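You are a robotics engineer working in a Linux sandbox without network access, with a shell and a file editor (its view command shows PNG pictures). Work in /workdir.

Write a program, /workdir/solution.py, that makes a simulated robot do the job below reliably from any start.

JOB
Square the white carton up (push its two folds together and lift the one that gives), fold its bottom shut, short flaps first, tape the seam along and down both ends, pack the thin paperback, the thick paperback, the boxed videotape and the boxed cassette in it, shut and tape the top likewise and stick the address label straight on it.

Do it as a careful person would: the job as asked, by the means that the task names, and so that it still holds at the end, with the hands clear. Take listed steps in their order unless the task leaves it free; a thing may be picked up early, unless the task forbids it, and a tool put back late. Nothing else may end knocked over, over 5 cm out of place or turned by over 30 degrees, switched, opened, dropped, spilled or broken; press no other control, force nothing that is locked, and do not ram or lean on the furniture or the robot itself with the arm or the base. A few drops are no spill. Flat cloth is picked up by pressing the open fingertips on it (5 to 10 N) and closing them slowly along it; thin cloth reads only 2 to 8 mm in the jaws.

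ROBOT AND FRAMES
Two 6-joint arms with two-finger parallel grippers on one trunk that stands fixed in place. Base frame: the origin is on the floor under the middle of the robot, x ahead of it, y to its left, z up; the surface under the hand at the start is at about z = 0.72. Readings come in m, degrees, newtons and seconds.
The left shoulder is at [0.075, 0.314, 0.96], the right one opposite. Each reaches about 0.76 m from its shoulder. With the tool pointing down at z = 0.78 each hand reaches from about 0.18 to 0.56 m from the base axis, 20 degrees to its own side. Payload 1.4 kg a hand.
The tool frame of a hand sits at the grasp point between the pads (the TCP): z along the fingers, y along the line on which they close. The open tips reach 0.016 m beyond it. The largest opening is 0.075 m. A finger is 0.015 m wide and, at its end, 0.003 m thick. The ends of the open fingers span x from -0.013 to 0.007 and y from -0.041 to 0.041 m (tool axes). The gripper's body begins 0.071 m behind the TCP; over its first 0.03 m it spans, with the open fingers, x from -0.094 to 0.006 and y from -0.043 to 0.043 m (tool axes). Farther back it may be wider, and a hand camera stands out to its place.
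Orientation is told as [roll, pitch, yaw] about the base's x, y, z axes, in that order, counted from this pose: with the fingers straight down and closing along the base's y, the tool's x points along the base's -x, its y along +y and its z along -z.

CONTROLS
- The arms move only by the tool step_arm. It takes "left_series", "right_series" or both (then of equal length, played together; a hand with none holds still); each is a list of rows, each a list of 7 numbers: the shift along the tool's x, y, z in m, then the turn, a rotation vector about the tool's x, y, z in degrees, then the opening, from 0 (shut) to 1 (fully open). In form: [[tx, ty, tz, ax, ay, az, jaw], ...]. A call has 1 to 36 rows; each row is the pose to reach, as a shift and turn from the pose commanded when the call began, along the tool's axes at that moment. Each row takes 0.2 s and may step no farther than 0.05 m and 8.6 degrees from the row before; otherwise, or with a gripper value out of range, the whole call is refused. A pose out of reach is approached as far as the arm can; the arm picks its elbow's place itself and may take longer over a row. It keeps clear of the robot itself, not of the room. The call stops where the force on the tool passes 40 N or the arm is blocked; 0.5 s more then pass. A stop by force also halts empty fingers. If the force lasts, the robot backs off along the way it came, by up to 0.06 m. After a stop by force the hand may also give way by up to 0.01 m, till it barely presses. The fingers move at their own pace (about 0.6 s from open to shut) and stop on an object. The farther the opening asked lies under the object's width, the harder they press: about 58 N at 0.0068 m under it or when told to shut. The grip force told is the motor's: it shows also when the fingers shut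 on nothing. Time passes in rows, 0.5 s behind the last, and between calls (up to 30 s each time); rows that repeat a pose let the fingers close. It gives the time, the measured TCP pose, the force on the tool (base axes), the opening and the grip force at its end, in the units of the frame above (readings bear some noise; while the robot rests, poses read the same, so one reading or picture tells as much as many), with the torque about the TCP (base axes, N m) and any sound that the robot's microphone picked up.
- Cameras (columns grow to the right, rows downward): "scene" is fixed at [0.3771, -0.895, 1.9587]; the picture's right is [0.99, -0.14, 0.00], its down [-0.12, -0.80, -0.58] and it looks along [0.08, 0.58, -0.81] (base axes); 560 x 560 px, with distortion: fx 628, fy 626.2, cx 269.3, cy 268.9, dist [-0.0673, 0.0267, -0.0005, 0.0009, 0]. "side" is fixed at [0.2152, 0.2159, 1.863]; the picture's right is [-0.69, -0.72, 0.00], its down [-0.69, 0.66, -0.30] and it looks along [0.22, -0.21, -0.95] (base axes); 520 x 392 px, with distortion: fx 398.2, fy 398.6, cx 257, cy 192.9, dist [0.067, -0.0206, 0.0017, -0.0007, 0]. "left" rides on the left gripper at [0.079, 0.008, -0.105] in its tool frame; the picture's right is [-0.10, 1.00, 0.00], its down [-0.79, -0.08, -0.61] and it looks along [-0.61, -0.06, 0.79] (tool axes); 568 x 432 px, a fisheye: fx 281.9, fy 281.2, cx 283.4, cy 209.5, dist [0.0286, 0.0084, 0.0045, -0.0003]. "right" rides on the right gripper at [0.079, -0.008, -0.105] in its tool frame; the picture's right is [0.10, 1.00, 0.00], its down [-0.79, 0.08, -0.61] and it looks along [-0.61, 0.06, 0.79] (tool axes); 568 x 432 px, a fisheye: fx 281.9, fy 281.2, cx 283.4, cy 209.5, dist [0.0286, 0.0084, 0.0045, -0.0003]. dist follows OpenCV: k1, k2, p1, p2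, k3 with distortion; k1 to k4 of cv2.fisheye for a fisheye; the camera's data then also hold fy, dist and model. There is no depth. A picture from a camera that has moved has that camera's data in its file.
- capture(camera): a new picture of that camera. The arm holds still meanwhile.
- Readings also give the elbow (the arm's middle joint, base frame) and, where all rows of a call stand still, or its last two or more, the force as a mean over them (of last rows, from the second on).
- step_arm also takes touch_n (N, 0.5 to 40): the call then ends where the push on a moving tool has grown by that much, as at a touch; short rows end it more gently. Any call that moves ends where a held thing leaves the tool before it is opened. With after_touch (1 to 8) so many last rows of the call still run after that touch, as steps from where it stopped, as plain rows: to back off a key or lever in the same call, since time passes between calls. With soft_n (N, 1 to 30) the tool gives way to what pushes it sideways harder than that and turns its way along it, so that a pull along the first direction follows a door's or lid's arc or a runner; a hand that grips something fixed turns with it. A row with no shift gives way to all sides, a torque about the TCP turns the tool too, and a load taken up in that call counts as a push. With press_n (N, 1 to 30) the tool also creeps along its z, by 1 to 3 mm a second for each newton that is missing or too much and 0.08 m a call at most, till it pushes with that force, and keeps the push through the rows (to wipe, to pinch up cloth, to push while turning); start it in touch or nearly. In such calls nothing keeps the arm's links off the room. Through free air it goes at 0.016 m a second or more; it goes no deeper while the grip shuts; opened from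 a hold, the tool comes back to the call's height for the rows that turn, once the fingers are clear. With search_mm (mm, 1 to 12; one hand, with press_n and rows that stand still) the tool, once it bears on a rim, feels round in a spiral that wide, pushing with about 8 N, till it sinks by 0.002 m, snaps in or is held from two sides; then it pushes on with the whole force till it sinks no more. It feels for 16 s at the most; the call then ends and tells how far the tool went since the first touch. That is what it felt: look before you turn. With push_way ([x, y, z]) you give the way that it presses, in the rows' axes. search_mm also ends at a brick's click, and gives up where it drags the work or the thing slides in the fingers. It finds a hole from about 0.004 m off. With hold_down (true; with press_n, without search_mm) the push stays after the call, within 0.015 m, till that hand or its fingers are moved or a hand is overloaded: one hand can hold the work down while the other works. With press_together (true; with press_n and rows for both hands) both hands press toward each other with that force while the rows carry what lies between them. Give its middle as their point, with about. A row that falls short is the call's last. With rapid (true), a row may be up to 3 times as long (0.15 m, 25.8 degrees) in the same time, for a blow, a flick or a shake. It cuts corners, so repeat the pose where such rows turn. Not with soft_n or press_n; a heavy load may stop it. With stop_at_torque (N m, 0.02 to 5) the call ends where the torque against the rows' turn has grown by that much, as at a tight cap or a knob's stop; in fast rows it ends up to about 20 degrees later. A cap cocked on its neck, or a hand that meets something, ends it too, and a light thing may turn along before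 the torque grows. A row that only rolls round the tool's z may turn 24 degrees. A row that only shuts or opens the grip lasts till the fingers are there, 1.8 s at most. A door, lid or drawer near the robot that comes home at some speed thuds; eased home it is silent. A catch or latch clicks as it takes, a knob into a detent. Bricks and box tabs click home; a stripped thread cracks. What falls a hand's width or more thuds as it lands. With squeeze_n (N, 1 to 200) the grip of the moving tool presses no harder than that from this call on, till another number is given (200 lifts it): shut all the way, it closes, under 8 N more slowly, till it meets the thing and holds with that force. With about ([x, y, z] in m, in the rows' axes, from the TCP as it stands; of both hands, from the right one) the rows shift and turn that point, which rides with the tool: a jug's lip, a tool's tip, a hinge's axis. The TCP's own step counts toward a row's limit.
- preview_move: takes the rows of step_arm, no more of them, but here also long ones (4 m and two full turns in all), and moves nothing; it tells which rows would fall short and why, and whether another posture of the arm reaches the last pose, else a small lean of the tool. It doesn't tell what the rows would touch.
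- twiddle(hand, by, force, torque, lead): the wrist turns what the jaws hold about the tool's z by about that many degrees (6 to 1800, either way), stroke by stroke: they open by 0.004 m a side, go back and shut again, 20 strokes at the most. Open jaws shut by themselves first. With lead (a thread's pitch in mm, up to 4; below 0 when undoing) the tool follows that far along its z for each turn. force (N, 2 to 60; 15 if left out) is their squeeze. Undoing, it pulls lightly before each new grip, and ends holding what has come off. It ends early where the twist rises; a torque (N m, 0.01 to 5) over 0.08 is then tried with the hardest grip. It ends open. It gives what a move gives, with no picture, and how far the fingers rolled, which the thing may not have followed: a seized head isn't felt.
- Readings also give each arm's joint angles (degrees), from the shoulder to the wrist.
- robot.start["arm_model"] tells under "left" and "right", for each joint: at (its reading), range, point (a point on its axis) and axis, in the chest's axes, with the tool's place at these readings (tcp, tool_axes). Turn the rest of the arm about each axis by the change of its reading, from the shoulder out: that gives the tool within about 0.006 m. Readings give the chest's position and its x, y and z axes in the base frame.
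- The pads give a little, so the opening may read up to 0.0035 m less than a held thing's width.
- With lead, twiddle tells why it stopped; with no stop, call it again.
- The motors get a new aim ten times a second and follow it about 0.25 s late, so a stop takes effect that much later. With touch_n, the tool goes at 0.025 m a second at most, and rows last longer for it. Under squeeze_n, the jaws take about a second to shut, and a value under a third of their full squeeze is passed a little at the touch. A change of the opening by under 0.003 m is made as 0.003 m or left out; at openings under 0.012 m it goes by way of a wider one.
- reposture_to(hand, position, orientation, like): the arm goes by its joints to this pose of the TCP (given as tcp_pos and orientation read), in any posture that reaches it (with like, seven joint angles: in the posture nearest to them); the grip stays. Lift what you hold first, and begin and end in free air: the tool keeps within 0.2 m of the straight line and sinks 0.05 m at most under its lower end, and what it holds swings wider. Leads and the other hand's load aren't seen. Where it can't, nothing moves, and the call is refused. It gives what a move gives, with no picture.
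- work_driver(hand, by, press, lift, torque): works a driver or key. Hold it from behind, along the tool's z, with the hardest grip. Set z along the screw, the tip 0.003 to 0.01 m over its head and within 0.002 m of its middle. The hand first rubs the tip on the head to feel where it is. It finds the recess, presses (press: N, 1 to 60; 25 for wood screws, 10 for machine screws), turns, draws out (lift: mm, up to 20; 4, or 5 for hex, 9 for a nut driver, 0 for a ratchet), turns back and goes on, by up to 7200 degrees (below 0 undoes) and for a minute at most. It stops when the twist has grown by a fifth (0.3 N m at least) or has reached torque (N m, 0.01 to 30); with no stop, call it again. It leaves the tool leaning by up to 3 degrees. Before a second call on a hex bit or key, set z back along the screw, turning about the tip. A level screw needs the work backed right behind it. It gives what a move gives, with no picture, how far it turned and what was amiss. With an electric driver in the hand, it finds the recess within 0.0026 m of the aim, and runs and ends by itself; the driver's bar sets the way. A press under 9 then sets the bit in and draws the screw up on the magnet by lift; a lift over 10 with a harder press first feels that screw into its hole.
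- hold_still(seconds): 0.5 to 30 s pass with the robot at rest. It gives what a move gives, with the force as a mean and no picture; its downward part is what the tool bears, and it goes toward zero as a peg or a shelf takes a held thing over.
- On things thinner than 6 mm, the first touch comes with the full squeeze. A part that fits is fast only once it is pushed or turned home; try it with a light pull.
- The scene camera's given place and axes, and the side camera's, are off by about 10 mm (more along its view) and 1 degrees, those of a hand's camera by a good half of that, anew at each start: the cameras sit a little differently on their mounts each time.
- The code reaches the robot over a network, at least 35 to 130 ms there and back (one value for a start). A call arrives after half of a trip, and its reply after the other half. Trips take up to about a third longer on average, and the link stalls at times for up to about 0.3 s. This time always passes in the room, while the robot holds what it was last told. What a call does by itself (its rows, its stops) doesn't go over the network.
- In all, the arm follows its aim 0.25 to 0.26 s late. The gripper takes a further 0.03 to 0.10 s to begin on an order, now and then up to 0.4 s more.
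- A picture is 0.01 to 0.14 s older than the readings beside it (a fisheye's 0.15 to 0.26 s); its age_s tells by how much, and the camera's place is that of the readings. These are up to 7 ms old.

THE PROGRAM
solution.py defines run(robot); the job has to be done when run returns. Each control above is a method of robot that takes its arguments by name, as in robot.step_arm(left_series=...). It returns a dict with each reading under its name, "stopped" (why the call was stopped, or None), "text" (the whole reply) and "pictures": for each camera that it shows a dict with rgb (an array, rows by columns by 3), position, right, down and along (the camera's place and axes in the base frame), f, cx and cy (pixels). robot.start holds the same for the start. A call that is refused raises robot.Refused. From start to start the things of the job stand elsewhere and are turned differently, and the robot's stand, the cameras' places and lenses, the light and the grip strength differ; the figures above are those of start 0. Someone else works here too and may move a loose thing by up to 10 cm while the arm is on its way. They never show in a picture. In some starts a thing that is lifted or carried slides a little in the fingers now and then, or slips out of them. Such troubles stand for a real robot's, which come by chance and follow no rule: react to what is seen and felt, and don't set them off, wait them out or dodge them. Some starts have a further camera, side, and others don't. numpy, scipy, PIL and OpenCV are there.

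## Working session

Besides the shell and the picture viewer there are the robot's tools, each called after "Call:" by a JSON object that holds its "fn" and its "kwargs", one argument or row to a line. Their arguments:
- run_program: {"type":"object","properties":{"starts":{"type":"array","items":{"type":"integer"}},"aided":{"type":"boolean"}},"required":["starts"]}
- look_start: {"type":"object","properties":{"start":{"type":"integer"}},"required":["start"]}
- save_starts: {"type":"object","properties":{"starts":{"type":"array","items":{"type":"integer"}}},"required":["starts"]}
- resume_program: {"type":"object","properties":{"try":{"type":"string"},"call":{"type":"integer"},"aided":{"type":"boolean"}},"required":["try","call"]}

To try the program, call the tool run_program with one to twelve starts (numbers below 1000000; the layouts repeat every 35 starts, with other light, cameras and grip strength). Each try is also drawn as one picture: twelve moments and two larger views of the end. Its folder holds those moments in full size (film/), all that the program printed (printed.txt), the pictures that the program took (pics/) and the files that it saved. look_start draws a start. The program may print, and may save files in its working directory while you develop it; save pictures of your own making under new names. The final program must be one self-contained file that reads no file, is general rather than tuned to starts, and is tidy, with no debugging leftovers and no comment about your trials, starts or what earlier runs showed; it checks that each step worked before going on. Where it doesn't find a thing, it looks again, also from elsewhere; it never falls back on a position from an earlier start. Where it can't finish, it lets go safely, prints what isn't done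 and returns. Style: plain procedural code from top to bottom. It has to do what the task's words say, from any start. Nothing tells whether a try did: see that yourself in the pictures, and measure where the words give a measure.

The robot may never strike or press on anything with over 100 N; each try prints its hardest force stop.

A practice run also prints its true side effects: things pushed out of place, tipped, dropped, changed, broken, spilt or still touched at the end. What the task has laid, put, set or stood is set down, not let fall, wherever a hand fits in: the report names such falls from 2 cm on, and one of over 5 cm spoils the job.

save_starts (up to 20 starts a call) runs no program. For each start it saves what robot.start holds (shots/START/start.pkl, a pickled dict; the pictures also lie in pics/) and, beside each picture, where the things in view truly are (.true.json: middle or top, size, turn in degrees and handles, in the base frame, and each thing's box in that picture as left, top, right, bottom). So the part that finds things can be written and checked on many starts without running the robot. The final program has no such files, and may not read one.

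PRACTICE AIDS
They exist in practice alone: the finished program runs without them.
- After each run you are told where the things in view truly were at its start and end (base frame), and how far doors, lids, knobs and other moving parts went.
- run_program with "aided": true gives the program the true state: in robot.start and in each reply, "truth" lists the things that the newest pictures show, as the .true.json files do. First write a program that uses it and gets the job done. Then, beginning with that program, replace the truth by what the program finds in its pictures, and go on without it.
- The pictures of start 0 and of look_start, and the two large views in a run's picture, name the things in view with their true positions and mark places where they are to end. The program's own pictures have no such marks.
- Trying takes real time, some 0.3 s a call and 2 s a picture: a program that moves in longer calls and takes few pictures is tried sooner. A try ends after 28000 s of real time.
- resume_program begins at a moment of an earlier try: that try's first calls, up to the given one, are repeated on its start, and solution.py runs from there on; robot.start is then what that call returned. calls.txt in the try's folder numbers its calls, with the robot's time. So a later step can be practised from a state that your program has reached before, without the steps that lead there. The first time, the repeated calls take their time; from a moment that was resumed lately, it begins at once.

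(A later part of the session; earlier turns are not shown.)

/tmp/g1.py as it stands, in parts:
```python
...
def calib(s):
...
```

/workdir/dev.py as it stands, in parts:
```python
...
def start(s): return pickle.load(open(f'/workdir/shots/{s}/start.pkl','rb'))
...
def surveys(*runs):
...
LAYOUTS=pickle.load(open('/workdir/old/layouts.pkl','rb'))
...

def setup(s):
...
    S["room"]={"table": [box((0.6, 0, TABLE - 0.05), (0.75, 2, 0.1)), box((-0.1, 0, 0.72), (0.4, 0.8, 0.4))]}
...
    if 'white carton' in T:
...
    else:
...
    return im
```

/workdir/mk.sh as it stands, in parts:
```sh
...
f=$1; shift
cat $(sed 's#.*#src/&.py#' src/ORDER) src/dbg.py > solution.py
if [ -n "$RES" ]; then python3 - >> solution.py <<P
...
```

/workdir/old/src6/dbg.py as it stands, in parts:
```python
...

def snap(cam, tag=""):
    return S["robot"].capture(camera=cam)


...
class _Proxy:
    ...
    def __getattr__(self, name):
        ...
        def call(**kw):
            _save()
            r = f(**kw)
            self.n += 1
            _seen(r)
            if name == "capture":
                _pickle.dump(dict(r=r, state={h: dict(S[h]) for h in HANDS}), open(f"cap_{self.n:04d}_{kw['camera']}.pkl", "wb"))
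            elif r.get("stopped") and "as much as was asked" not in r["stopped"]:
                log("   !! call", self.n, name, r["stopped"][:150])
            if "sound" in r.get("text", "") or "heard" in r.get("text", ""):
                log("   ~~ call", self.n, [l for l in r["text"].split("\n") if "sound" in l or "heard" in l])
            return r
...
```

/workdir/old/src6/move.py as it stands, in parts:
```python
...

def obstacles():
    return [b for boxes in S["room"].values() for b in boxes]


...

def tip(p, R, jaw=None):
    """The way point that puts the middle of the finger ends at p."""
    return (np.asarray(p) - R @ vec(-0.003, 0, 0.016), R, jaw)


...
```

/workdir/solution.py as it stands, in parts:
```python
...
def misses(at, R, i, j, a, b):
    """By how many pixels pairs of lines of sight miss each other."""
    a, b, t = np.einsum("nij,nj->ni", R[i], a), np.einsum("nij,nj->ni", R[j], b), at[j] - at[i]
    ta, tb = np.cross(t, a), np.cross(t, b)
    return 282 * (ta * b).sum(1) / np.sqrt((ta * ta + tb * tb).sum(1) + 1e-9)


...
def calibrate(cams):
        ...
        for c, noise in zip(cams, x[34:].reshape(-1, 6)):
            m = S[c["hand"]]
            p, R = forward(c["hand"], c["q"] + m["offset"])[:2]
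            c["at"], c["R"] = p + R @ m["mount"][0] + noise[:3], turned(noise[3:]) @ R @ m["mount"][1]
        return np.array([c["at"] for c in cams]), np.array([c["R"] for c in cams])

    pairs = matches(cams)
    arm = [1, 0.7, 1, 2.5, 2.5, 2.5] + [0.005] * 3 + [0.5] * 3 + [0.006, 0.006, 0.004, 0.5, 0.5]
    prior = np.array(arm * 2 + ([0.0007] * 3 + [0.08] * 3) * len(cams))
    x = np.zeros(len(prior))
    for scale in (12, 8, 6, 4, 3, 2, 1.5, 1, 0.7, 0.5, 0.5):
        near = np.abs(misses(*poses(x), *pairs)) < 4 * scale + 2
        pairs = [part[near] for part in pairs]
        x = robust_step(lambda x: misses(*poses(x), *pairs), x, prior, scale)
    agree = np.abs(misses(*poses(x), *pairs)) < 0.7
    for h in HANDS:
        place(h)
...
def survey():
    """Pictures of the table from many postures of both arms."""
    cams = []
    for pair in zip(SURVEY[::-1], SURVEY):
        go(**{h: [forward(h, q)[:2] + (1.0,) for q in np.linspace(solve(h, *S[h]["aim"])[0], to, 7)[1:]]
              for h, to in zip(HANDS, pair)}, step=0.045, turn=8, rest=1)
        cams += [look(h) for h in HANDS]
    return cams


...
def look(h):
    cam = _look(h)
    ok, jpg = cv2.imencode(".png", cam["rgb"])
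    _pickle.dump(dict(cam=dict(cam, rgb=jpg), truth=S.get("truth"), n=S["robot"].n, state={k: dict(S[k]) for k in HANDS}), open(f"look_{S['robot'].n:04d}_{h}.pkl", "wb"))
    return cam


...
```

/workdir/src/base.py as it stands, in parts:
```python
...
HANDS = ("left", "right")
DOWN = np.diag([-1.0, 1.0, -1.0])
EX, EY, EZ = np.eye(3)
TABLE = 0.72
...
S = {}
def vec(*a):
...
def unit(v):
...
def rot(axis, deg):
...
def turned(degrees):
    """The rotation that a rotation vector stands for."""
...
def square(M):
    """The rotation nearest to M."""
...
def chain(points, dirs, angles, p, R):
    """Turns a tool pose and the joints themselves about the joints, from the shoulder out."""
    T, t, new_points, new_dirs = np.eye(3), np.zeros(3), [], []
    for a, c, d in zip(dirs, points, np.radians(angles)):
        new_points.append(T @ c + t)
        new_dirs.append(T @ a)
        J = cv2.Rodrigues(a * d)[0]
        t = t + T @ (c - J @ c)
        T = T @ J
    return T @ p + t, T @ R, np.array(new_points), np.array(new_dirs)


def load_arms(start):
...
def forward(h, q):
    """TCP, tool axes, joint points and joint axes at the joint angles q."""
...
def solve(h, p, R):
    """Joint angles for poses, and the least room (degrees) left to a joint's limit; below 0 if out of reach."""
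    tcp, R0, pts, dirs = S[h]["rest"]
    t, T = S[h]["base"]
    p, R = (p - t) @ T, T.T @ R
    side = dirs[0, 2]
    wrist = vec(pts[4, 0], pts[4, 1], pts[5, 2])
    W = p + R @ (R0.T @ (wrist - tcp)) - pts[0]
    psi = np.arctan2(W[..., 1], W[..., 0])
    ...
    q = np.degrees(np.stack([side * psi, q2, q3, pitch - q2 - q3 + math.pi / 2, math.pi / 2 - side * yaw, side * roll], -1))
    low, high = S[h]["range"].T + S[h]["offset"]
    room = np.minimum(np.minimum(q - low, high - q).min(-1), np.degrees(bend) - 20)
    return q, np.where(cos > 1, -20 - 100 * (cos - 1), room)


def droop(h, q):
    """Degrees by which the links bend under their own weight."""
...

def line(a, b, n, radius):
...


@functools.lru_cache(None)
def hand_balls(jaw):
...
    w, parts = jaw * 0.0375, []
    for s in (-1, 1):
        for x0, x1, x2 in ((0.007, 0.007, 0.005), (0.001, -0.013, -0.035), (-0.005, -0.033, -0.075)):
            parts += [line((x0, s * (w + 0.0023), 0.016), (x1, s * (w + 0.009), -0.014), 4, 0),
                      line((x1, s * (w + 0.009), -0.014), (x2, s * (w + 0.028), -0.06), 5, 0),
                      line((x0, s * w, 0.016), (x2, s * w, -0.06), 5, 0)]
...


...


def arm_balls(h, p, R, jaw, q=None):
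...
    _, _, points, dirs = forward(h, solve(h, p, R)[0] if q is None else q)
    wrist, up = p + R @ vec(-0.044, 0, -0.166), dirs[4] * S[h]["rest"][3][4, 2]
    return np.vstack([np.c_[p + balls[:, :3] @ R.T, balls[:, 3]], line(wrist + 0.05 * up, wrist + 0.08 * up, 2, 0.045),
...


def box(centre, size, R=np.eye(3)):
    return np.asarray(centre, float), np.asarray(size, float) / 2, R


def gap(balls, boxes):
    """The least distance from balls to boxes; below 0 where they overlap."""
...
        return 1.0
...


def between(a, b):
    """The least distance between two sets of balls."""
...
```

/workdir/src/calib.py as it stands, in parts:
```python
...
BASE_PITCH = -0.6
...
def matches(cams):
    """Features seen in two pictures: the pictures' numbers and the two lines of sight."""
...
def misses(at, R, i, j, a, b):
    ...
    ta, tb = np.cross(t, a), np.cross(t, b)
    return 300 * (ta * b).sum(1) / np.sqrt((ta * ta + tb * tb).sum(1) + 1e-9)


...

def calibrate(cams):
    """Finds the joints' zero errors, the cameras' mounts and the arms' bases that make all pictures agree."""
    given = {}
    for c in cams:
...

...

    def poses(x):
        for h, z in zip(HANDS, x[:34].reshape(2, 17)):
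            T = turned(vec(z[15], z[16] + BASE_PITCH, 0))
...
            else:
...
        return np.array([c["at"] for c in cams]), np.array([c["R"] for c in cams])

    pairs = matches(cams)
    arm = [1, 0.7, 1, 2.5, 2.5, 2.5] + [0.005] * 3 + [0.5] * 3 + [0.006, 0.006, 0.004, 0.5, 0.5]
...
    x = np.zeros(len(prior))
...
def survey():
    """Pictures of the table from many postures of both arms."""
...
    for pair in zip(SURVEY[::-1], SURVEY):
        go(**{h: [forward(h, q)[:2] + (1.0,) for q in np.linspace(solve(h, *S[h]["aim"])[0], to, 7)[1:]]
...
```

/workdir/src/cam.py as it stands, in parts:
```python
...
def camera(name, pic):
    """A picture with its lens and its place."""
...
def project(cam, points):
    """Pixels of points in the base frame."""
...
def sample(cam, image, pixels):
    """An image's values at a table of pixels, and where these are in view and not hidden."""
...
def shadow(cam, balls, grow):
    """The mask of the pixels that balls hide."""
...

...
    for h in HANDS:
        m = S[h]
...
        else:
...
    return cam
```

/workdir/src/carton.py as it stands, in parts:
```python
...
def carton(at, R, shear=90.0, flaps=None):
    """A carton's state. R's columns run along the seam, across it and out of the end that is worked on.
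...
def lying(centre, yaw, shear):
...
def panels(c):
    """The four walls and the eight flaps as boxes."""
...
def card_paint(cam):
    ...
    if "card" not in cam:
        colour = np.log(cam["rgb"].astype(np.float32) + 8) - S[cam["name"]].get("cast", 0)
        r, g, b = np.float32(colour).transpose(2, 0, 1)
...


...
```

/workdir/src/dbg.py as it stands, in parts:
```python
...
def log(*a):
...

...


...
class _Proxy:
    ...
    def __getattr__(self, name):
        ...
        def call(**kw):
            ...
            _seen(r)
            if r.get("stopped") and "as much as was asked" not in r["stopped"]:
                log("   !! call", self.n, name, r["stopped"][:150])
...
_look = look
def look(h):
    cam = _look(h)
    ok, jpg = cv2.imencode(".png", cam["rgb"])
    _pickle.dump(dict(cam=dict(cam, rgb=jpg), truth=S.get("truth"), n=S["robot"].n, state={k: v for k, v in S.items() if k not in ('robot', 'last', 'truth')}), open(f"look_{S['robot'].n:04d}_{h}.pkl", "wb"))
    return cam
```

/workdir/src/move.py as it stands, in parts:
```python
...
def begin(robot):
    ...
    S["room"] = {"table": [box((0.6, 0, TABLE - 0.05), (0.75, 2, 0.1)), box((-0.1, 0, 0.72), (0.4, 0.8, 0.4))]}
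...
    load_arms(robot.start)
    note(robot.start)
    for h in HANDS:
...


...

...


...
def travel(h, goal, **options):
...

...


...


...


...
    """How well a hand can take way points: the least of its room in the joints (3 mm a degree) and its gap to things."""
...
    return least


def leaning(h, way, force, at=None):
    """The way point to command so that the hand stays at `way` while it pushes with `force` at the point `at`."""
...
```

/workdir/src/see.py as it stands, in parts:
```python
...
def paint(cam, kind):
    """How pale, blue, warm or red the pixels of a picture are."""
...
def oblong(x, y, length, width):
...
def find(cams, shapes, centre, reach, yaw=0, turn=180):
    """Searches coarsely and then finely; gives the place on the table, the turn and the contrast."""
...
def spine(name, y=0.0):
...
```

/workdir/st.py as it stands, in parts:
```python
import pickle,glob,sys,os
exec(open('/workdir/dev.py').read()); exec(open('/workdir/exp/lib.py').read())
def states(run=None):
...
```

```bash
cd /workdir; python3 - <<'E'
s=open('src/cam.py').read()
a=s.index('def look(h):')
s=s[:a]+'''def look(name):
    """A new picture, with the camera's true place and the mask of what the robot itself hides."""
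    cam = camera(name, S["robot"].capture(camera=name)["pictures"][name])
    if name in HANDS:
        cam["q"] = S[name]["q"]
    if "mount" in S[name]:
        p, R = (S[name]["p"], S[name]["R"]) if name in HANDS else (np.zeros(3), np.eye(3))
        cam["at"], cam["R"] = p + R @ S[name]["mount"][0], R @ S[name]["mount"][1]
    cam["hidden"] = np.zeros(cam["rgb"].shape[:2], np.uint8)
    for h in HANDS:
        m = S[h]
        balls = arm_balls(h, m["p"], m["R"], m["width"] / 0.075, m["q"])
        if h == name:
            cam["hidden"] |= shadow(cam, balls[:len(balls) - ARM_BALLS], 0.008)
        else:
            cam["hidden"] |= shadow(cam, balls, 0.015)
    return cam
'''
open('src/cam.py','w').write(s)

s=open('src/base.py').read()
a=s.index('@functools'); b=s.index('def box(')
s=s[:a]+'''@functools.lru_cache(None)
def hand_balls(jaw):
    """Balls (x, y, z, radius) in the tool frame that outline the fingers and the palm."""
    w, parts = jaw * 0.0375, []
    for s in (-1, 1):
        for x0, x1, x2 in ((0.007, 0.007, 0.005), (0.001, -0.013, -0.035), (-0.005, -0.033, -0.075)):
            parts += [line((x0, s * (w + 0.0023), 0.016), (x1, s * (w + 0.009), -0.014), 4, 0),
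                      line((x1, s * (w + 0.009), -0.014), (x2, s * (w + 0.028), -0.06), 5, 0),
                      line((x0, s * w, 0.016), (x2, s * w, -0.06), 5, 0)]
    return np.vstack(parts + [line((-0.088, y, -0.08), (-0.008, y, -0.08), 5, 0.016) for y in (-0.03, 0, 0.03)])


WRIST = np.vstack([line((-0.044, 0, -0.11), (-0.044, 0, -0.19), 4, 0.032), line((0, 0, -0.124), (0.07, 0, -0.122), 6, 0.007),
                   [(0.086, 0, -0.118, 0.022)]])
ARM_BALLS = len(WRIST) + 19


def arm_balls(h, p, R, jaw, q=None):
    """Balls in the base frame that outline the hand, what it holds, and last the wrist and the arm."""
    balls = np.vstack([hand_balls(round(jaw, 1))] + S[h].get("load", []) + [WRIST])
    _, _, points, dirs = forward(h, solve(h, p, R)[0] if q is None else q)
    wrist, up = p + R @ vec(-0.044, 0, -0.166), dirs[4] * S[h]["rest"][3][4, 2]
    return np.vstack([np.c_[p + balls[:, :3] @ R.T, balls[:, 3]], line(wrist + 0.05 * up, wrist + 0.08 * up, 2, 0.045),
                      line(points[3], wrist + 0.06 * up, 3, 0.04), line(points[2], points[3], 7, 0.042),
                      line(points[1], points[2], 7, 0.042)])


'''+s[b:]
s=s.replace('''def line(a, b, n, radius):
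    return np.c_[np.linspace(a, b, n), np.full(n, radius)]''','''def line(a, b, n, radius):
    t = np.arange(n)[:, None] / (n - 1)
    return np.append(a, radius) * (1 - t) + np.append(b, radius) * t''')
open('src/base.py','w').write(s)

s=open('src/calib.py').read()
a=s.index('def calibrate('); b=s.index('    pairs = matches(cams)')
s=s[:a]+'''def calibrate(cams):
    """Finds the joints' zero errors, the cameras' mounts and the arms' bases that make all pictures agree."""
    given = {}
    for c in cams:
        h = c["name"]
        p, R = forward(h, c["q"] - droop(h, c["q"]))[:2] if h in HANDS else (np.zeros(3), np.eye(3))
        given.setdefault(h, []).append(np.c_[R.T @ c["R"], R.T @ (c["at"] - p)])
    given = {name: np.median(mounts, 0) for name, mounts in given.items()}

    def mount(name, x):
        return given[name][:, 3] + x[:3], turned(x[3:]) @ square(given[name][:, :3])

    def poses(x):
        for h, z in zip(HANDS, x[:34].reshape(2, 17)):
            T = turned(vec(z[15], z[16] + BASE_PITCH, 0))
            S[h].update(offset=z[:6], mount=mount(h, z[6:12]), base=(S[h]["shoulder"] + z[12:15] - T @ S[h]["shoulder"], T))
        for c, own in zip(cams, x[34:].reshape(-1, 6)):
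            m = S[c["name"]]
            if c["name"] in HANDS:
                p, R = forward(c["name"], c["q"] + m["offset"])[:2]
                c["at"], c["R"] = p + R @ m["mount"][0] + own[:3], turned(own[3:]) @ R @ m["mount"][1]
            else:
                c["at"], c["R"] = m["mount"] = mount(c["name"], own)
        return np.array([c["at"] for c in cams]), np.array([c["R"] for c in cams])

'''+s[b:]
s=s.replace('''    prior = np.array(arm * 2 + ([0.0007] * 3 + [0.08] * 3) * len(cams))''','''    prior = np.concatenate([arm, arm] + [np.repeat((0.0007, 0.08) if c["name"] in HANDS else (0.03, 2), 3) for c in cams])''')
s=s.replace('''    cams = []
    for pair''','''    cams = [look(name) for name in S["fixed"]]
    for pair''')
s=s.replace("return 282 * (ta","return 300 * (ta")
open('src/calib.py','w').write(s)

s=open('src/move.py').read()
s=s.replace('''    load_arms(robot.start)
''','''    S["fixed"] = [name for name in robot.start["pictures"] if name not in HANDS]
    S.update({name: {} for name in S["fixed"]})
    load_arms(robot.start)
''')
s=s.replace('''def obstacles():
    return [b for boxes in S["room"].values() for b in boxes]''','''def obstacles(*without):
    return [b for name, boxes in S["room"].items() if name not in without for b in boxes]''')
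s=s.replace('low, high = S[h]["range"].T\n','low, high = S[h]["range"].T + S[h]["offset"]\n')
a=s.index('def tip('); b=s.index('def leaning(')
s=s[:a]+'''def finger(p, R, jaw, side=0):
    """The way point that puts the outer corner of one finger's end (side 1 or -1), or the point between both, at p."""
    return np.asarray(p) - R @ vec(0.001, side * (jaw * 0.0375 + 0.0023), 0.016), R, jaw


def finger_now(h, side=0):
    return S[h]["p"] + S[h]["R"] @ vec(0.001, side * (S[h]["width"] / 2 + 0.0023), 0.016)


def moved(way, shift, jaw=None):
    return way[0] + shift, way[1], way[2] if jaw is None else jaw


def ease(h, ways, *without):
    """How well a hand can take way points: the least of its room in the joints (1 mm a degree) and its gap to things."""
    least, boxes = 1.0, obstacles(*without)
    for p, R, jaw in ways:
        q, room = solve(h, p, R)
        if room < 0:
            return room / 1000
        least = min(least, room / 300, gap(arm_balls(h, p, R, jaw, q), boxes))
    return least


'''+s[b:]
s=s.replace("(1 mm a degree)","(3 mm a degree)")
s=s.replace('''    moves_to_fix''','')
open('src/move.py','w').write(s)
s=open('src/base.py').read()
a=s.index('def gap('); b=s.index('def between(')
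s=s[:a]+'''def gap(balls, boxes):
    """The least distance from balls to boxes; below 0 where they overlap."""
    if not boxes:
        return 1.0
    centre, half, R = (np.array(part) for part in zip(*boxes))
    q = np.abs((balls[:, :3] - centre[:, None]) @ R) - half[:, None]
    return (np.sqrt((np.maximum(q, 0) ** 2).sum(2)) + np.minimum(q.max(2), 0) - balls[:, 3]).min()


'''+s[b:]
open('src/base.py','w').write(s)
s=open('src/carton.py').read()
s=s.replace('S[cam["hand"]].get("cast", 0)','S[cam["name"]].get("cast", 0)')
open('src/carton.py','w').write(s)
s=open('src/dbg.py').read()
s=s.replace('''            if name == "capture":
                if kw["camera"] not in HANDS:
                    _pickle.dump(dict(r=r, state={h: dict(S[h]) for h in HANDS}), open(f"cap_{self.n:04d}_{kw['camera']}.pkl", "wb"))
            elif r.get''','''            if r.get''')
s=s.replace('''def snap(cam, tag=""):
    return S["robot"].capture(camera=cam)''','''def snap(*names):
    return [look(n) for n in names or S["fixed"] if n in S]''')
s=s.replace("state={k: dict(S[k]) for k in HANDS})","state={k: v for k, v in S.items() if k not in ('robot', 'last', 'truth')})")
open('src/dbg.py','w').write(s)
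E
cat > src/things.py <<'E'


# ---------------------------------------------------------------- the things on the table

BOARD = [(0.728, "warm", 1.0, oblong(0, 0, 0.34, 0.27)), (0.728, "warm", -1.0, oblong(0, 0, 0.326, 0.256))]
RACK = [spine(name, item["slot"]) for name, item in ITEMS.items()]
HANDLE = 0.757


def standing(spot, parts):
    """Boxes (x, y, length, width, top) that stand on the table round a spot (place, turn)."""
    R = rot(EZ, spot[1])
    return [box(spot[0] + R @ vec(x, y, (top - TABLE) / 2), (length, width, top - TABLE), R) for x, y, length, width, top in parts]


def put(name, spot):
    """Notes where a thing stands, and the room that it takes."""
    S[name] = spot[:2]
    if name in ITEMS:
        length, width, height = ITEMS[name]["size"]
        parts = [(0, 0, length, width, RACK_FLOOR + height)]
    else:
        parts = {"gun": [(0, 0, 0.124, 0.025, 0.77), (0.06, 0, 0.025, 0.07, 0.786), (0.129, 0.027, 0.106, 0.06, 0.786),
                         (0.129, 0.027, 0.06, 0.106, 0.786), (0.205, -0.018, 0.085, 0.06, 0.786)],
                 "label": [(0.026, 0, 0.12, 0.118, 0.803)], "board": [(0, 0, 0.34, 0.27, 0.728)],
                 "rack": [(0, 0, 0.205, 0.2, 0.75)]}[name]
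    S["room"][name] = standing(spot, parts)
    if name == "label":
        S["room"][name].append(box(spot[0] + 0.082 * EZ, (0.114, 0.076, 0.004), rot(EZ, spot[1])))


def beside(spot, x, y, z=0.0):
    return spot[0] + rot(EZ, spot[1]) @ vec(x, y, z)


def put_carton(c):
    S["carton"], S["room"]["carton"] = c, panels(c)


def table_limits(cams):
    """Notes the table's near edge, and walls off what stands behind the bare table."""
    xs, ys = np.arange(0.15, 0.95, 0.01), np.arange(-0.4, 0.41, 0.05)
    points = xs[:, None, None] * EX + ys[:, None] * EY + TABLE * EZ
    votes = np.zeros(points.shape[:2], np.float32)
    for cam in cams:
        if cam["name"] in HANDS:
            red, seen = sample(cam, cv2.blur(paint(cam, "red"), (3, 3)), project(cam, points))
            votes += seen & (red - S[cam["name"]]["cast"] @ vec(1, -1, 0) < -0.13)
    covered = np.abs((points - S["carton"]["at"]) @ S["carton"]["R"])
    bare = (votes >= 2) | ((covered[..., 0] < 0.19) & (covered[..., 2] < 0.14))
    bare = bare & np.roll(bare, 1, 0)
    far = np.where(bare.any(0), xs[::-1][bare[::-1].argmax(0)], 0.6)
    S["room"]["far"] = [box((x + 0.105, y, TABLE + 0.17), (0.2, 0.05, 0.34)) for x, y in zip(far, ys) if x < 0.85]
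    S["edge"] = float(np.median(xs[(votes >= 2).argmax(0)][np.abs(ys) < 0.26]))


def colour_casts(cams):
    """Takes each camera's idea of white from the flat carton."""
    c = S["carton"]
    points = c["at"] + np.stack(np.meshgrid(np.linspace(-0.15, 0.15, 8), [0.005], np.linspace(-0.1, 0.1, 8)), -1)[0] @ c["R"].T
    for name in {cam["name"] for cam in cams}:
        samples = [sample(cam, cam["rgb"], project(cam, points)) for cam in cams if cam["name"] == name]
        colours = np.log(np.vstack([values[seen] for values, seen in samples] + [[(200, 200, 200)]]) + 8.0)
        S[name]["cast"] = np.clip(np.median(colours - colours.mean(1, keepdims=True), 0), -0.12, 0.12)


def viewpoint(h, target, sideways=0, least=0.3):
    """A way point from which a hand's camera sees a target clear of the fingers."""
    azimuth = math.degrees(math.atan2(*(target - S[h]["shoulder"])[1::-1])) + sideways
    best = (-1, None)
    for far in least + np.arange(0, 0.21, 0.04):
        for tilt in range(-20, 46, 5):
            R = rot(EZ, azimuth) @ rot(EY, -tilt) @ DOWN
            way = (target - R @ (far * unit((-0.35, 0, 0.94)) + S[h]["mount"][0]), R, 1.0)
            merit = min(ease(h, [way]), 0.03) - 0.01 * far - 1e-5 * tilt
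            best = max(best, (merit, way), key=lambda b: b[0])
    return best[1]


def view(h, target, sideways=0, least=0.3):
    travel(h, viewpoint(h, target, sideways, least), rest=1)
    return look(h)
E
echo things >> src/ORDER
python3 - <<'E'
s=open('/workdir/dev.py').read()
s+='''
def setup(s):
    """room from the truth of a layout"""
    S.clear(); load_arms(start(s)); T=LAYOUTS[s]
    S["room"]={"table": [box((0.6, 0, TABLE - 0.05), (0.75, 2, 0.1)), box((-0.1, 0, 0.72), (0.4, 0.8, 0.4))]}
    flat=lambda p: vec(p[0],p[1],TABLE)
    l=T['address label']; lab=(flat(l['centre']),(l['yaw']+180)%180-90); put('label',lab)
    put('board',(beside(lab,0.065,0.068),lab[1])); put('gun',(beside(S['board'],-0.094,0.053),lab[1]+2))
    a,b=vec(*T['thin paperback']['centre']),vec(*T['boxed cassette']['centre']); rack=(flat((a+b)/2),math.degrees(math.atan2(*(b-a)[1::-1]))-90); put('rack',rack)
    for n,i in ITEMS.items(): put(n,(beside(rack,0,i['slot']),rack[1]))
    if 'white carton' in T:
        c=T['white carton']; put_carton(lying(vec(*c['centre'])+rot(EZ,c['yaw'])@vec(0.075,0,0),c['yaw'],2))
    else:
        w=T.get('white carton left wall') or T['white carton back wall']; ax=w['axis']; yaw=math.degrees(math.atan2(ax[1],ax[0]))+90
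        put_carton(lying(vec(*w['centre'])+rot(EZ,yaw)@vec(0.11 if 'left' in w['name'] else -0.075,0,0),yaw,2))
    S['edge']=0.29
    for h in HANDS: S[h]['mount']=(vec(0.079,0,-0.105),np.eye(3))
def plan_view(extra=(),size=380):
    im=np.full((size*3//5,size,3),255,np.uint8); k=size/1.3
    pt=lambda p:(int((0.65-p[1])*k),int((0.9-p[0])*k))
    for col,boxes in [((150,150,150),obstacles('table','carton')),((0,160,0),S['room'].get('carton',[]))]+list(extra):
        for c,h,R in boxes:
            P=c+(np.array(list(np.ndindex(2,2,2)))*2-1)*h@R.T
            cv2.polylines(im,[cv2.convexHull(np.array([pt(p) for p in P]))],True,col,1)
    return im
'''
open('/workdir/dev.py','w').write(s)
E
cat > /tmp/t.py <<'E'
exec(open('/workdir/dev.py').read())
ims=[]
for s,C in surveys().items():
    setup(s)
    T=turned(vec(0,-0.6,0)); o=vec(0.06,0,0.92)
    for c in C: c['at']=o+T@(c['at']-o); c['R']=T@c['R']
    at,yaw,k=find(C,FLAT,(0.5,0.05),0.3); put_carton(lying(at,yaw,2)); colour_casts(C); table_limits(C)
    l=find(C,LABEL,(0.42,-0.4),0.25,0,90); b=find(C,BOARD,(0.47,-0.36),0.2,0,45)
    print(s,S['edge'],[(round(b[0][1],2),round(b[0][0]-0.1,2)) for b in S['room']['far']].__repr__().replace('np.float64',''),np.round(rot(EZ,-b[1])@(l[0]-b[0]),3),l[1]-b[1],round(b[2],2))
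E
python3 /tmp/t.py
```

```text
0 0.2600000000000001 [((-0.25), (0.82)), ((-0.2), (0.81)), ((-0.15), (0.8)), ((-0.1), (0.79)), ((-0.05), (0.78)), ((-0.0), (0.76)), ((0.05), (0.75)), ((0.1), (0.74)), ((0.15), (0.75))] [-0.065 -0.069  0.   ] -0.25 0.14
6 0.22000000000000006 [((-0.0), (0.75)), ((0.05), (0.75)), ((0.1), (0.75)), ((0.15), (0.75)), ((0.2), (0.75)), ((0.25), (0.75)), ((0.3), (0.75)), ((0.35), (0.75))] [-0.065 -0.068  0.   ] -0.25 0.13
13 0.2600000000000001 [((-0.2), (0.76)), ((-0.15), (0.76)), ((-0.1), (0.77)), ((-0.05), (0.77)), ((-0.0), (0.77)), ((0.05), (0.77)), ((0.1), (0.77)), ((0.15), (0.78)), ((0.2), (0.78))] [-0.063 -0.068  0.   ] 0.0 0.13
20 0.2600000000000001 [((-0.3), (0.75)), ((-0.25), (0.75)), ((-0.2), (0.76)), ((-0.15), (0.77)), ((-0.1), (0.78)), ((-0.05), (0.79)), ((-0.0), (0.79)), ((0.05), (0.8)), ((0.1), (0.81))] [-0.064 -0.068  0.   ] -0.25 0.13
27 0.31000000000000016 [((-0.4), (0.76)), ((-0.05), (0.8)), ((-0.0), (0.8)), ((0.05), (0.82)), ((0.1), (0.82)), ((0.15), (0.84)), ((0.2), (0.84)), ((0.25), (0.85))] [-0.064 -0.068  0.   ] 0.0 0.11
29 0.28000000000000014 [((-0.4), (0.73)), ((-0.25), (0.75)), ((-0.2), (0.73)), ((-0.15), (0.75)), ((-0.1), (0.76)), ((-0.05), (0.78)), ((-0.0), (0.79)), ((0.05), (0.81)), ((0.1), (0.82)), ((0.15), (0.84))] [-0.062 -0.069  0.   ] 0.25 0.12
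34 0.2600000000000001 [((-0.2), (0.77)), ((-0.15), (0.77)), ((-0.1), (0.77)), ((-0.05), (0.76)), ((-0.0), (0.76)), ((0.05), (0.75)), ((0.1), (0.75)), ((0.15), (0.75))] [-0.065 -0.069  0.   ] -0.5 0.09
9 0.3200000000000002 [((-0.4), (0.84)), ((-0.2), (0.84)), ((-0.15), (0.84)), ((-0.1), (0.84)), ((-0.05), (0.84)), ((-0.0), (0.84)), ((0.05), (0.84)), ((0.1), (0.84)), ((0.15), (0.84)), ((0.2), (0.84))] [-0.064 -0.069  0.   ] -0.75 0.12
```

```bash
cd /workdir; ls; cat mk.sh; cat src/ORDER; wc -l src/*.py; cat src/base.py
```

```text
dev.py
exp
last.sh
lg.sh
mk.sh
mont.py
old
pics
runs
shots
solution.py
src
st.py
start0
summ.py
two.sh
txt.sh
v
#!/bin/bash
# usage: [RES="run:call run:call"] mk.sh exp/file.py   (sources listed in src/ORDER)
f=$1; shift
cat $(sed 's#.*#src/&.py#' src/ORDER) src/dbg.py > solution.py
if [ -n "$RES" ]; then python3 - >> solution.py <<P
import pickle,glob,base64,zlib
out=[]
for item in "$RES".split():
    run,call=item.split(':')
    d=(glob.glob('runs/'+run) or glob.glob('runs/'+run+'_*'))[0]; best=None
    with open(d+'/states.pkl','rb') as f:
        while True:
            try: n,st=pickle.load(f)
            except EOFError: break
            if n==int(call): best=(n,st)
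    assert best, item
    out.append(best)
print('_RESUME = "%s"'%base64.b64encode(zlib.compress(pickle.dumps(out))).decode())
P
fi
cat $f >> solution.py
python3 -c "import ast;ast.parse(open('solution.py').read())"
base
move
cam
calib
see
carton
things
  187 src/base.py
   95 src/calib.py
   71 src/cam.py
  113 src/carton.py
  105 src/dbg.py
  210 src/move.py
   70 src/see.py
   82 src/things.py
  933 total
import functools
import math
import numpy as np
import cv2
from scipy.spatial.transform import Rotation

HANDS = ("left", "right")
DOWN = np.diag([-1.0, 1.0, -1.0])
EX, EY, EZ = np.eye(3)
TABLE = 0.72
FINGER_END = np.array([0, 0, 0.016])
S = {}


def vec(*a):
    return np.array(a, float)


def unit(v):
    v = np.asarray(v, float)
    return v / np.linalg.norm(v)


def sind(a):
    return math.sin(math.radians(a))


def cosd(a):
    return math.cos(math.radians(a))


def rot(axis, deg):
    return turned(unit(axis) * deg)


def rotvec(R):
    return np.degrees(Rotation.from_matrix(R).as_rotvec())


def turned(degrees):
    """The rotation that a rotation vector stands for."""
    return cv2.Rodrigues(np.radians(degrees))[0]


def square(M):
    """The rotation nearest to M."""
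    U, _, V = np.linalg.svd(M)
    return U @ V


def axes(z, x=None, y=None):
    """Tool axes from the fingers' direction and a wish for the tool's x or y."""
    z = unit(z)
    if x is not None:
        y = unit(np.cross(z, x))
    else:
        y = unit(np.asarray(y, float) - z * np.dot(y, z))
    return np.column_stack([np.cross(y, z), y, z])


# ---------------------------------------------------------------- arm model

JOINTS = [0, 1, 3, 4, 5, 6]
UPRIGHT = vec(0, 0, 90, 0, 90, 0)
SOFT = np.degrees(1 / vec(250, 320, 300, 17, 14, 8))    # degrees by which a motor yields to 1 N m
FLEX = vec(0.07, 0.05, 0.08, 0.28, 0.7, 0.8)            # degrees by which a link then bends, unseen by the motor


def chain(points, dirs, angles, p, R):
    """Turns a tool pose and the joints themselves about the joints, from the shoulder out."""
    T, t, new_points, new_dirs = np.eye(3), np.zeros(3), [], []
    for a, c, d in zip(dirs, points, np.radians(angles)):
        new_points.append(T @ c + t)
        new_dirs.append(T @ a)
        J = cv2.Rodrigues(a * d)[0]
        t = t + T @ (c - J @ c)
        T = T @ J
    return T @ p + t, T @ R, np.array(new_points), np.array(new_dirs)


def load_arms(start):
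    chest, A = np.array(start["chest position"]), np.array(start["chest axes"]).T
    for h in HANDS:
        m = start["arm_model"][h]
        rest = chain(chest + np.array(m["point"])[JOINTS] @ A.T, [unit(A @ m["axis"][j]) for j in JOINTS],
                     UPRIGHT - np.array(m["at"])[JOINTS], chest + A @ m["tcp"], square(A @ np.array(m["tool_axes"]).T))
        S[h] = dict(rest=rest, shoulder=rest[2][0], range=np.array(m["range"])[JOINTS], offset=np.zeros(6),
                    base=(np.zeros(3), np.eye(3)))


def forward(h, q):
    """TCP, tool axes, joint points and joint axes at the joint angles q."""
    p, R, points, dirs = S[h]["rest"]
    p, R, points, dirs = chain(points, dirs, q - UPRIGHT, p, R)
    t, T = S[h]["base"]
    return T @ p + t, T @ R, points @ T.T + t, dirs @ T.T


def solve(h, p, R):
    """Joint angles for poses, and the least room (degrees) left to a joint's limit; below 0 if out of reach."""
    tcp, R0, pts, dirs = S[h]["rest"]
    t, T = S[h]["base"]
    p, R = (p - t) @ T, T.T @ R
    side = dirs[0, 2]
    wrist = vec(pts[4, 0], pts[4, 1], pts[5, 2])
    W = p + R @ (R0.T @ (wrist - tcp)) - pts[0]
    psi = np.arctan2(W[..., 1], W[..., 0])
    M = R @ R0.T
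    c, s = np.cos(psi)[..., None], np.sin(psi)[..., None]
    r0, r1, r2 = c * M[..., 0, :] + s * M[..., 1, :], c * M[..., 1, :] - s * M[..., 0, :], M[..., 2, :]
    pitch, yaw = np.arctan2(-r2[..., 0], r0[..., 0]), np.arcsin(np.clip(r1[..., 0], -1, 1))
    roll = np.arctan2(-r1[..., 2], r1[..., 1])
    link = wrist[0] - pts[3, 0]
    x = np.hypot(W[..., 0], W[..., 1]) - link * np.cos(pitch) - (pts[1, 0] - pts[0, 0])
    z = W[..., 2] + link * np.sin(pitch) - (pts[1, 2] - pts[0, 2])
    upper, fore = pts[2, 2] - pts[1, 2], (pts[3] - pts[2])[[0, 2]]
    lower = np.linalg.norm(fore)
    cos = (x * x + z * z - upper ** 2 - lower ** 2) / (2 * upper * lower)
    bend = np.arccos(np.clip(cos, -1, 1))
    q2 = np.arctan2(x, z) - np.arctan2(lower * np.sin(bend), upper + lower * np.cos(bend))
    q3 = bend + math.atan2(fore[1], fore[0])
    q = np.degrees(np.stack([side * psi, q2, q3, pitch - q2 - q3 + math.pi / 2, math.pi / 2 - side * yaw, side * roll], -1))
    low, high = S[h]["range"].T + S[h]["offset"]
    room = np.minimum(np.minimum(q - low, high - q).min(-1), np.degrees(bend) - 20)
    return q, np.where(cos > 1, -20 - 100 * (cos - 1), room)


def droop(h, q):
    """Degrees by which the links bend under their own weight."""
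    p, R, points, dirs = forward(h, q)
    torque = np.zeros(6)
    for k, weight, at in ((2, 10, points[1:3].mean(0)), (3, 9, points[2:4].mean(0)), (4, 4, points[4]), (5, 4, points[5]),
                          (6, 7, p + R @ vec(-0.03, 0, -0.09))):
        torque[:k] -= weight * (dirs[:k, 0] * (at[1] - points[:k, 1]) - dirs[:k, 1] * (at[0] - points[:k, 0]))
    return FLEX * torque


# ---------------------------------------------------------------- room for a hand

def line(a, b, n, radius):
    t = np.arange(n)[:, None] / (n - 1)
    return np.append(a, radius) * (1 - t) + np.append(b, radius) * t


@functools.lru_cache(None)
def hand_balls(jaw):
    """Balls (x, y, z, radius) in the tool frame that outline the fingers and the palm."""
    w, parts = jaw * 0.0375, []
    for s in (-1, 1):
        for x0, x1, x2 in ((0.007, 0.007, 0.005), (0.001, -0.013, -0.035), (-0.005, -0.033, -0.075)):
            parts += [line((x0, s * (w + 0.0023), 0.016), (x1, s * (w + 0.009), -0.014), 4, 0),
                      line((x1, s * (w + 0.009), -0.014), (x2, s * (w + 0.028), -0.06), 5, 0),
                      line((x0, s * w, 0.016), (x2, s * w, -0.06), 5, 0)]
    return np.vstack(parts + [line((-0.088, y, -0.08), (-0.008, y, -0.08), 5, 0.016) for y in (-0.03, 0, 0.03)])


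WRIST = np.vstack([line((-0.044, 0, -0.11), (-0.044, 0, -0.19), 4, 0.032), line((0, 0, -0.124), (0.07, 0, -0.122), 6, 0.007),
                   [(0.086, 0, -0.118, 0.022)]])
ARM_BALLS = len(WRIST) + 19


def arm_balls(h, p, R, jaw, q=None):
    """Balls in the base frame that outline the hand, what it holds, and last the wrist and the arm."""
    balls = np.vstack([hand_balls(round(jaw, 1))] + S[h].get("load", []) + [WRIST])
    _, _, points, dirs = forward(h, solve(h, p, R)[0] if q is None else q)
    wrist, up = p + R @ vec(-0.044, 0, -0.166), dirs[4] * S[h]["rest"][3][4, 2]
    return np.vstack([np.c_[p + balls[:, :3] @ R.T, balls[:, 3]], line(wrist + 0.05 * up, wrist + 0.08 * up, 2, 0.045),
                      line(points[3], wrist + 0.06 * up, 3, 0.04), line(points[2], points[3], 7, 0.042),
                      line(points[1], points[2], 7, 0.042)])


def box(centre, size, R=np.eye(3)):
    return np.asarray(centre, float), np.asarray(size, float) / 2, R


def gap(balls, boxes):
    """The least distance from balls to boxes; below 0 where they overlap."""
    if not boxes:
        return 1.0
    centre, half, R = (np.array(part) for part in zip(*boxes))
    q = np.abs((balls[:, :3] - centre[:, None]) @ R) - half[:, None]
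    return (np.sqrt((np.maximum(q, 0) ** 2).sum(2)) + np.minimum(q.max(2), 0) - balls[:, 3]).min()


def between(a, b):
    """The least distance between two sets of balls."""
    return (np.linalg.norm(a[:, None, :3] - b[None, :, :3], axis=2) - a[:, None, 3] - b[None, :, 3]).min()
```

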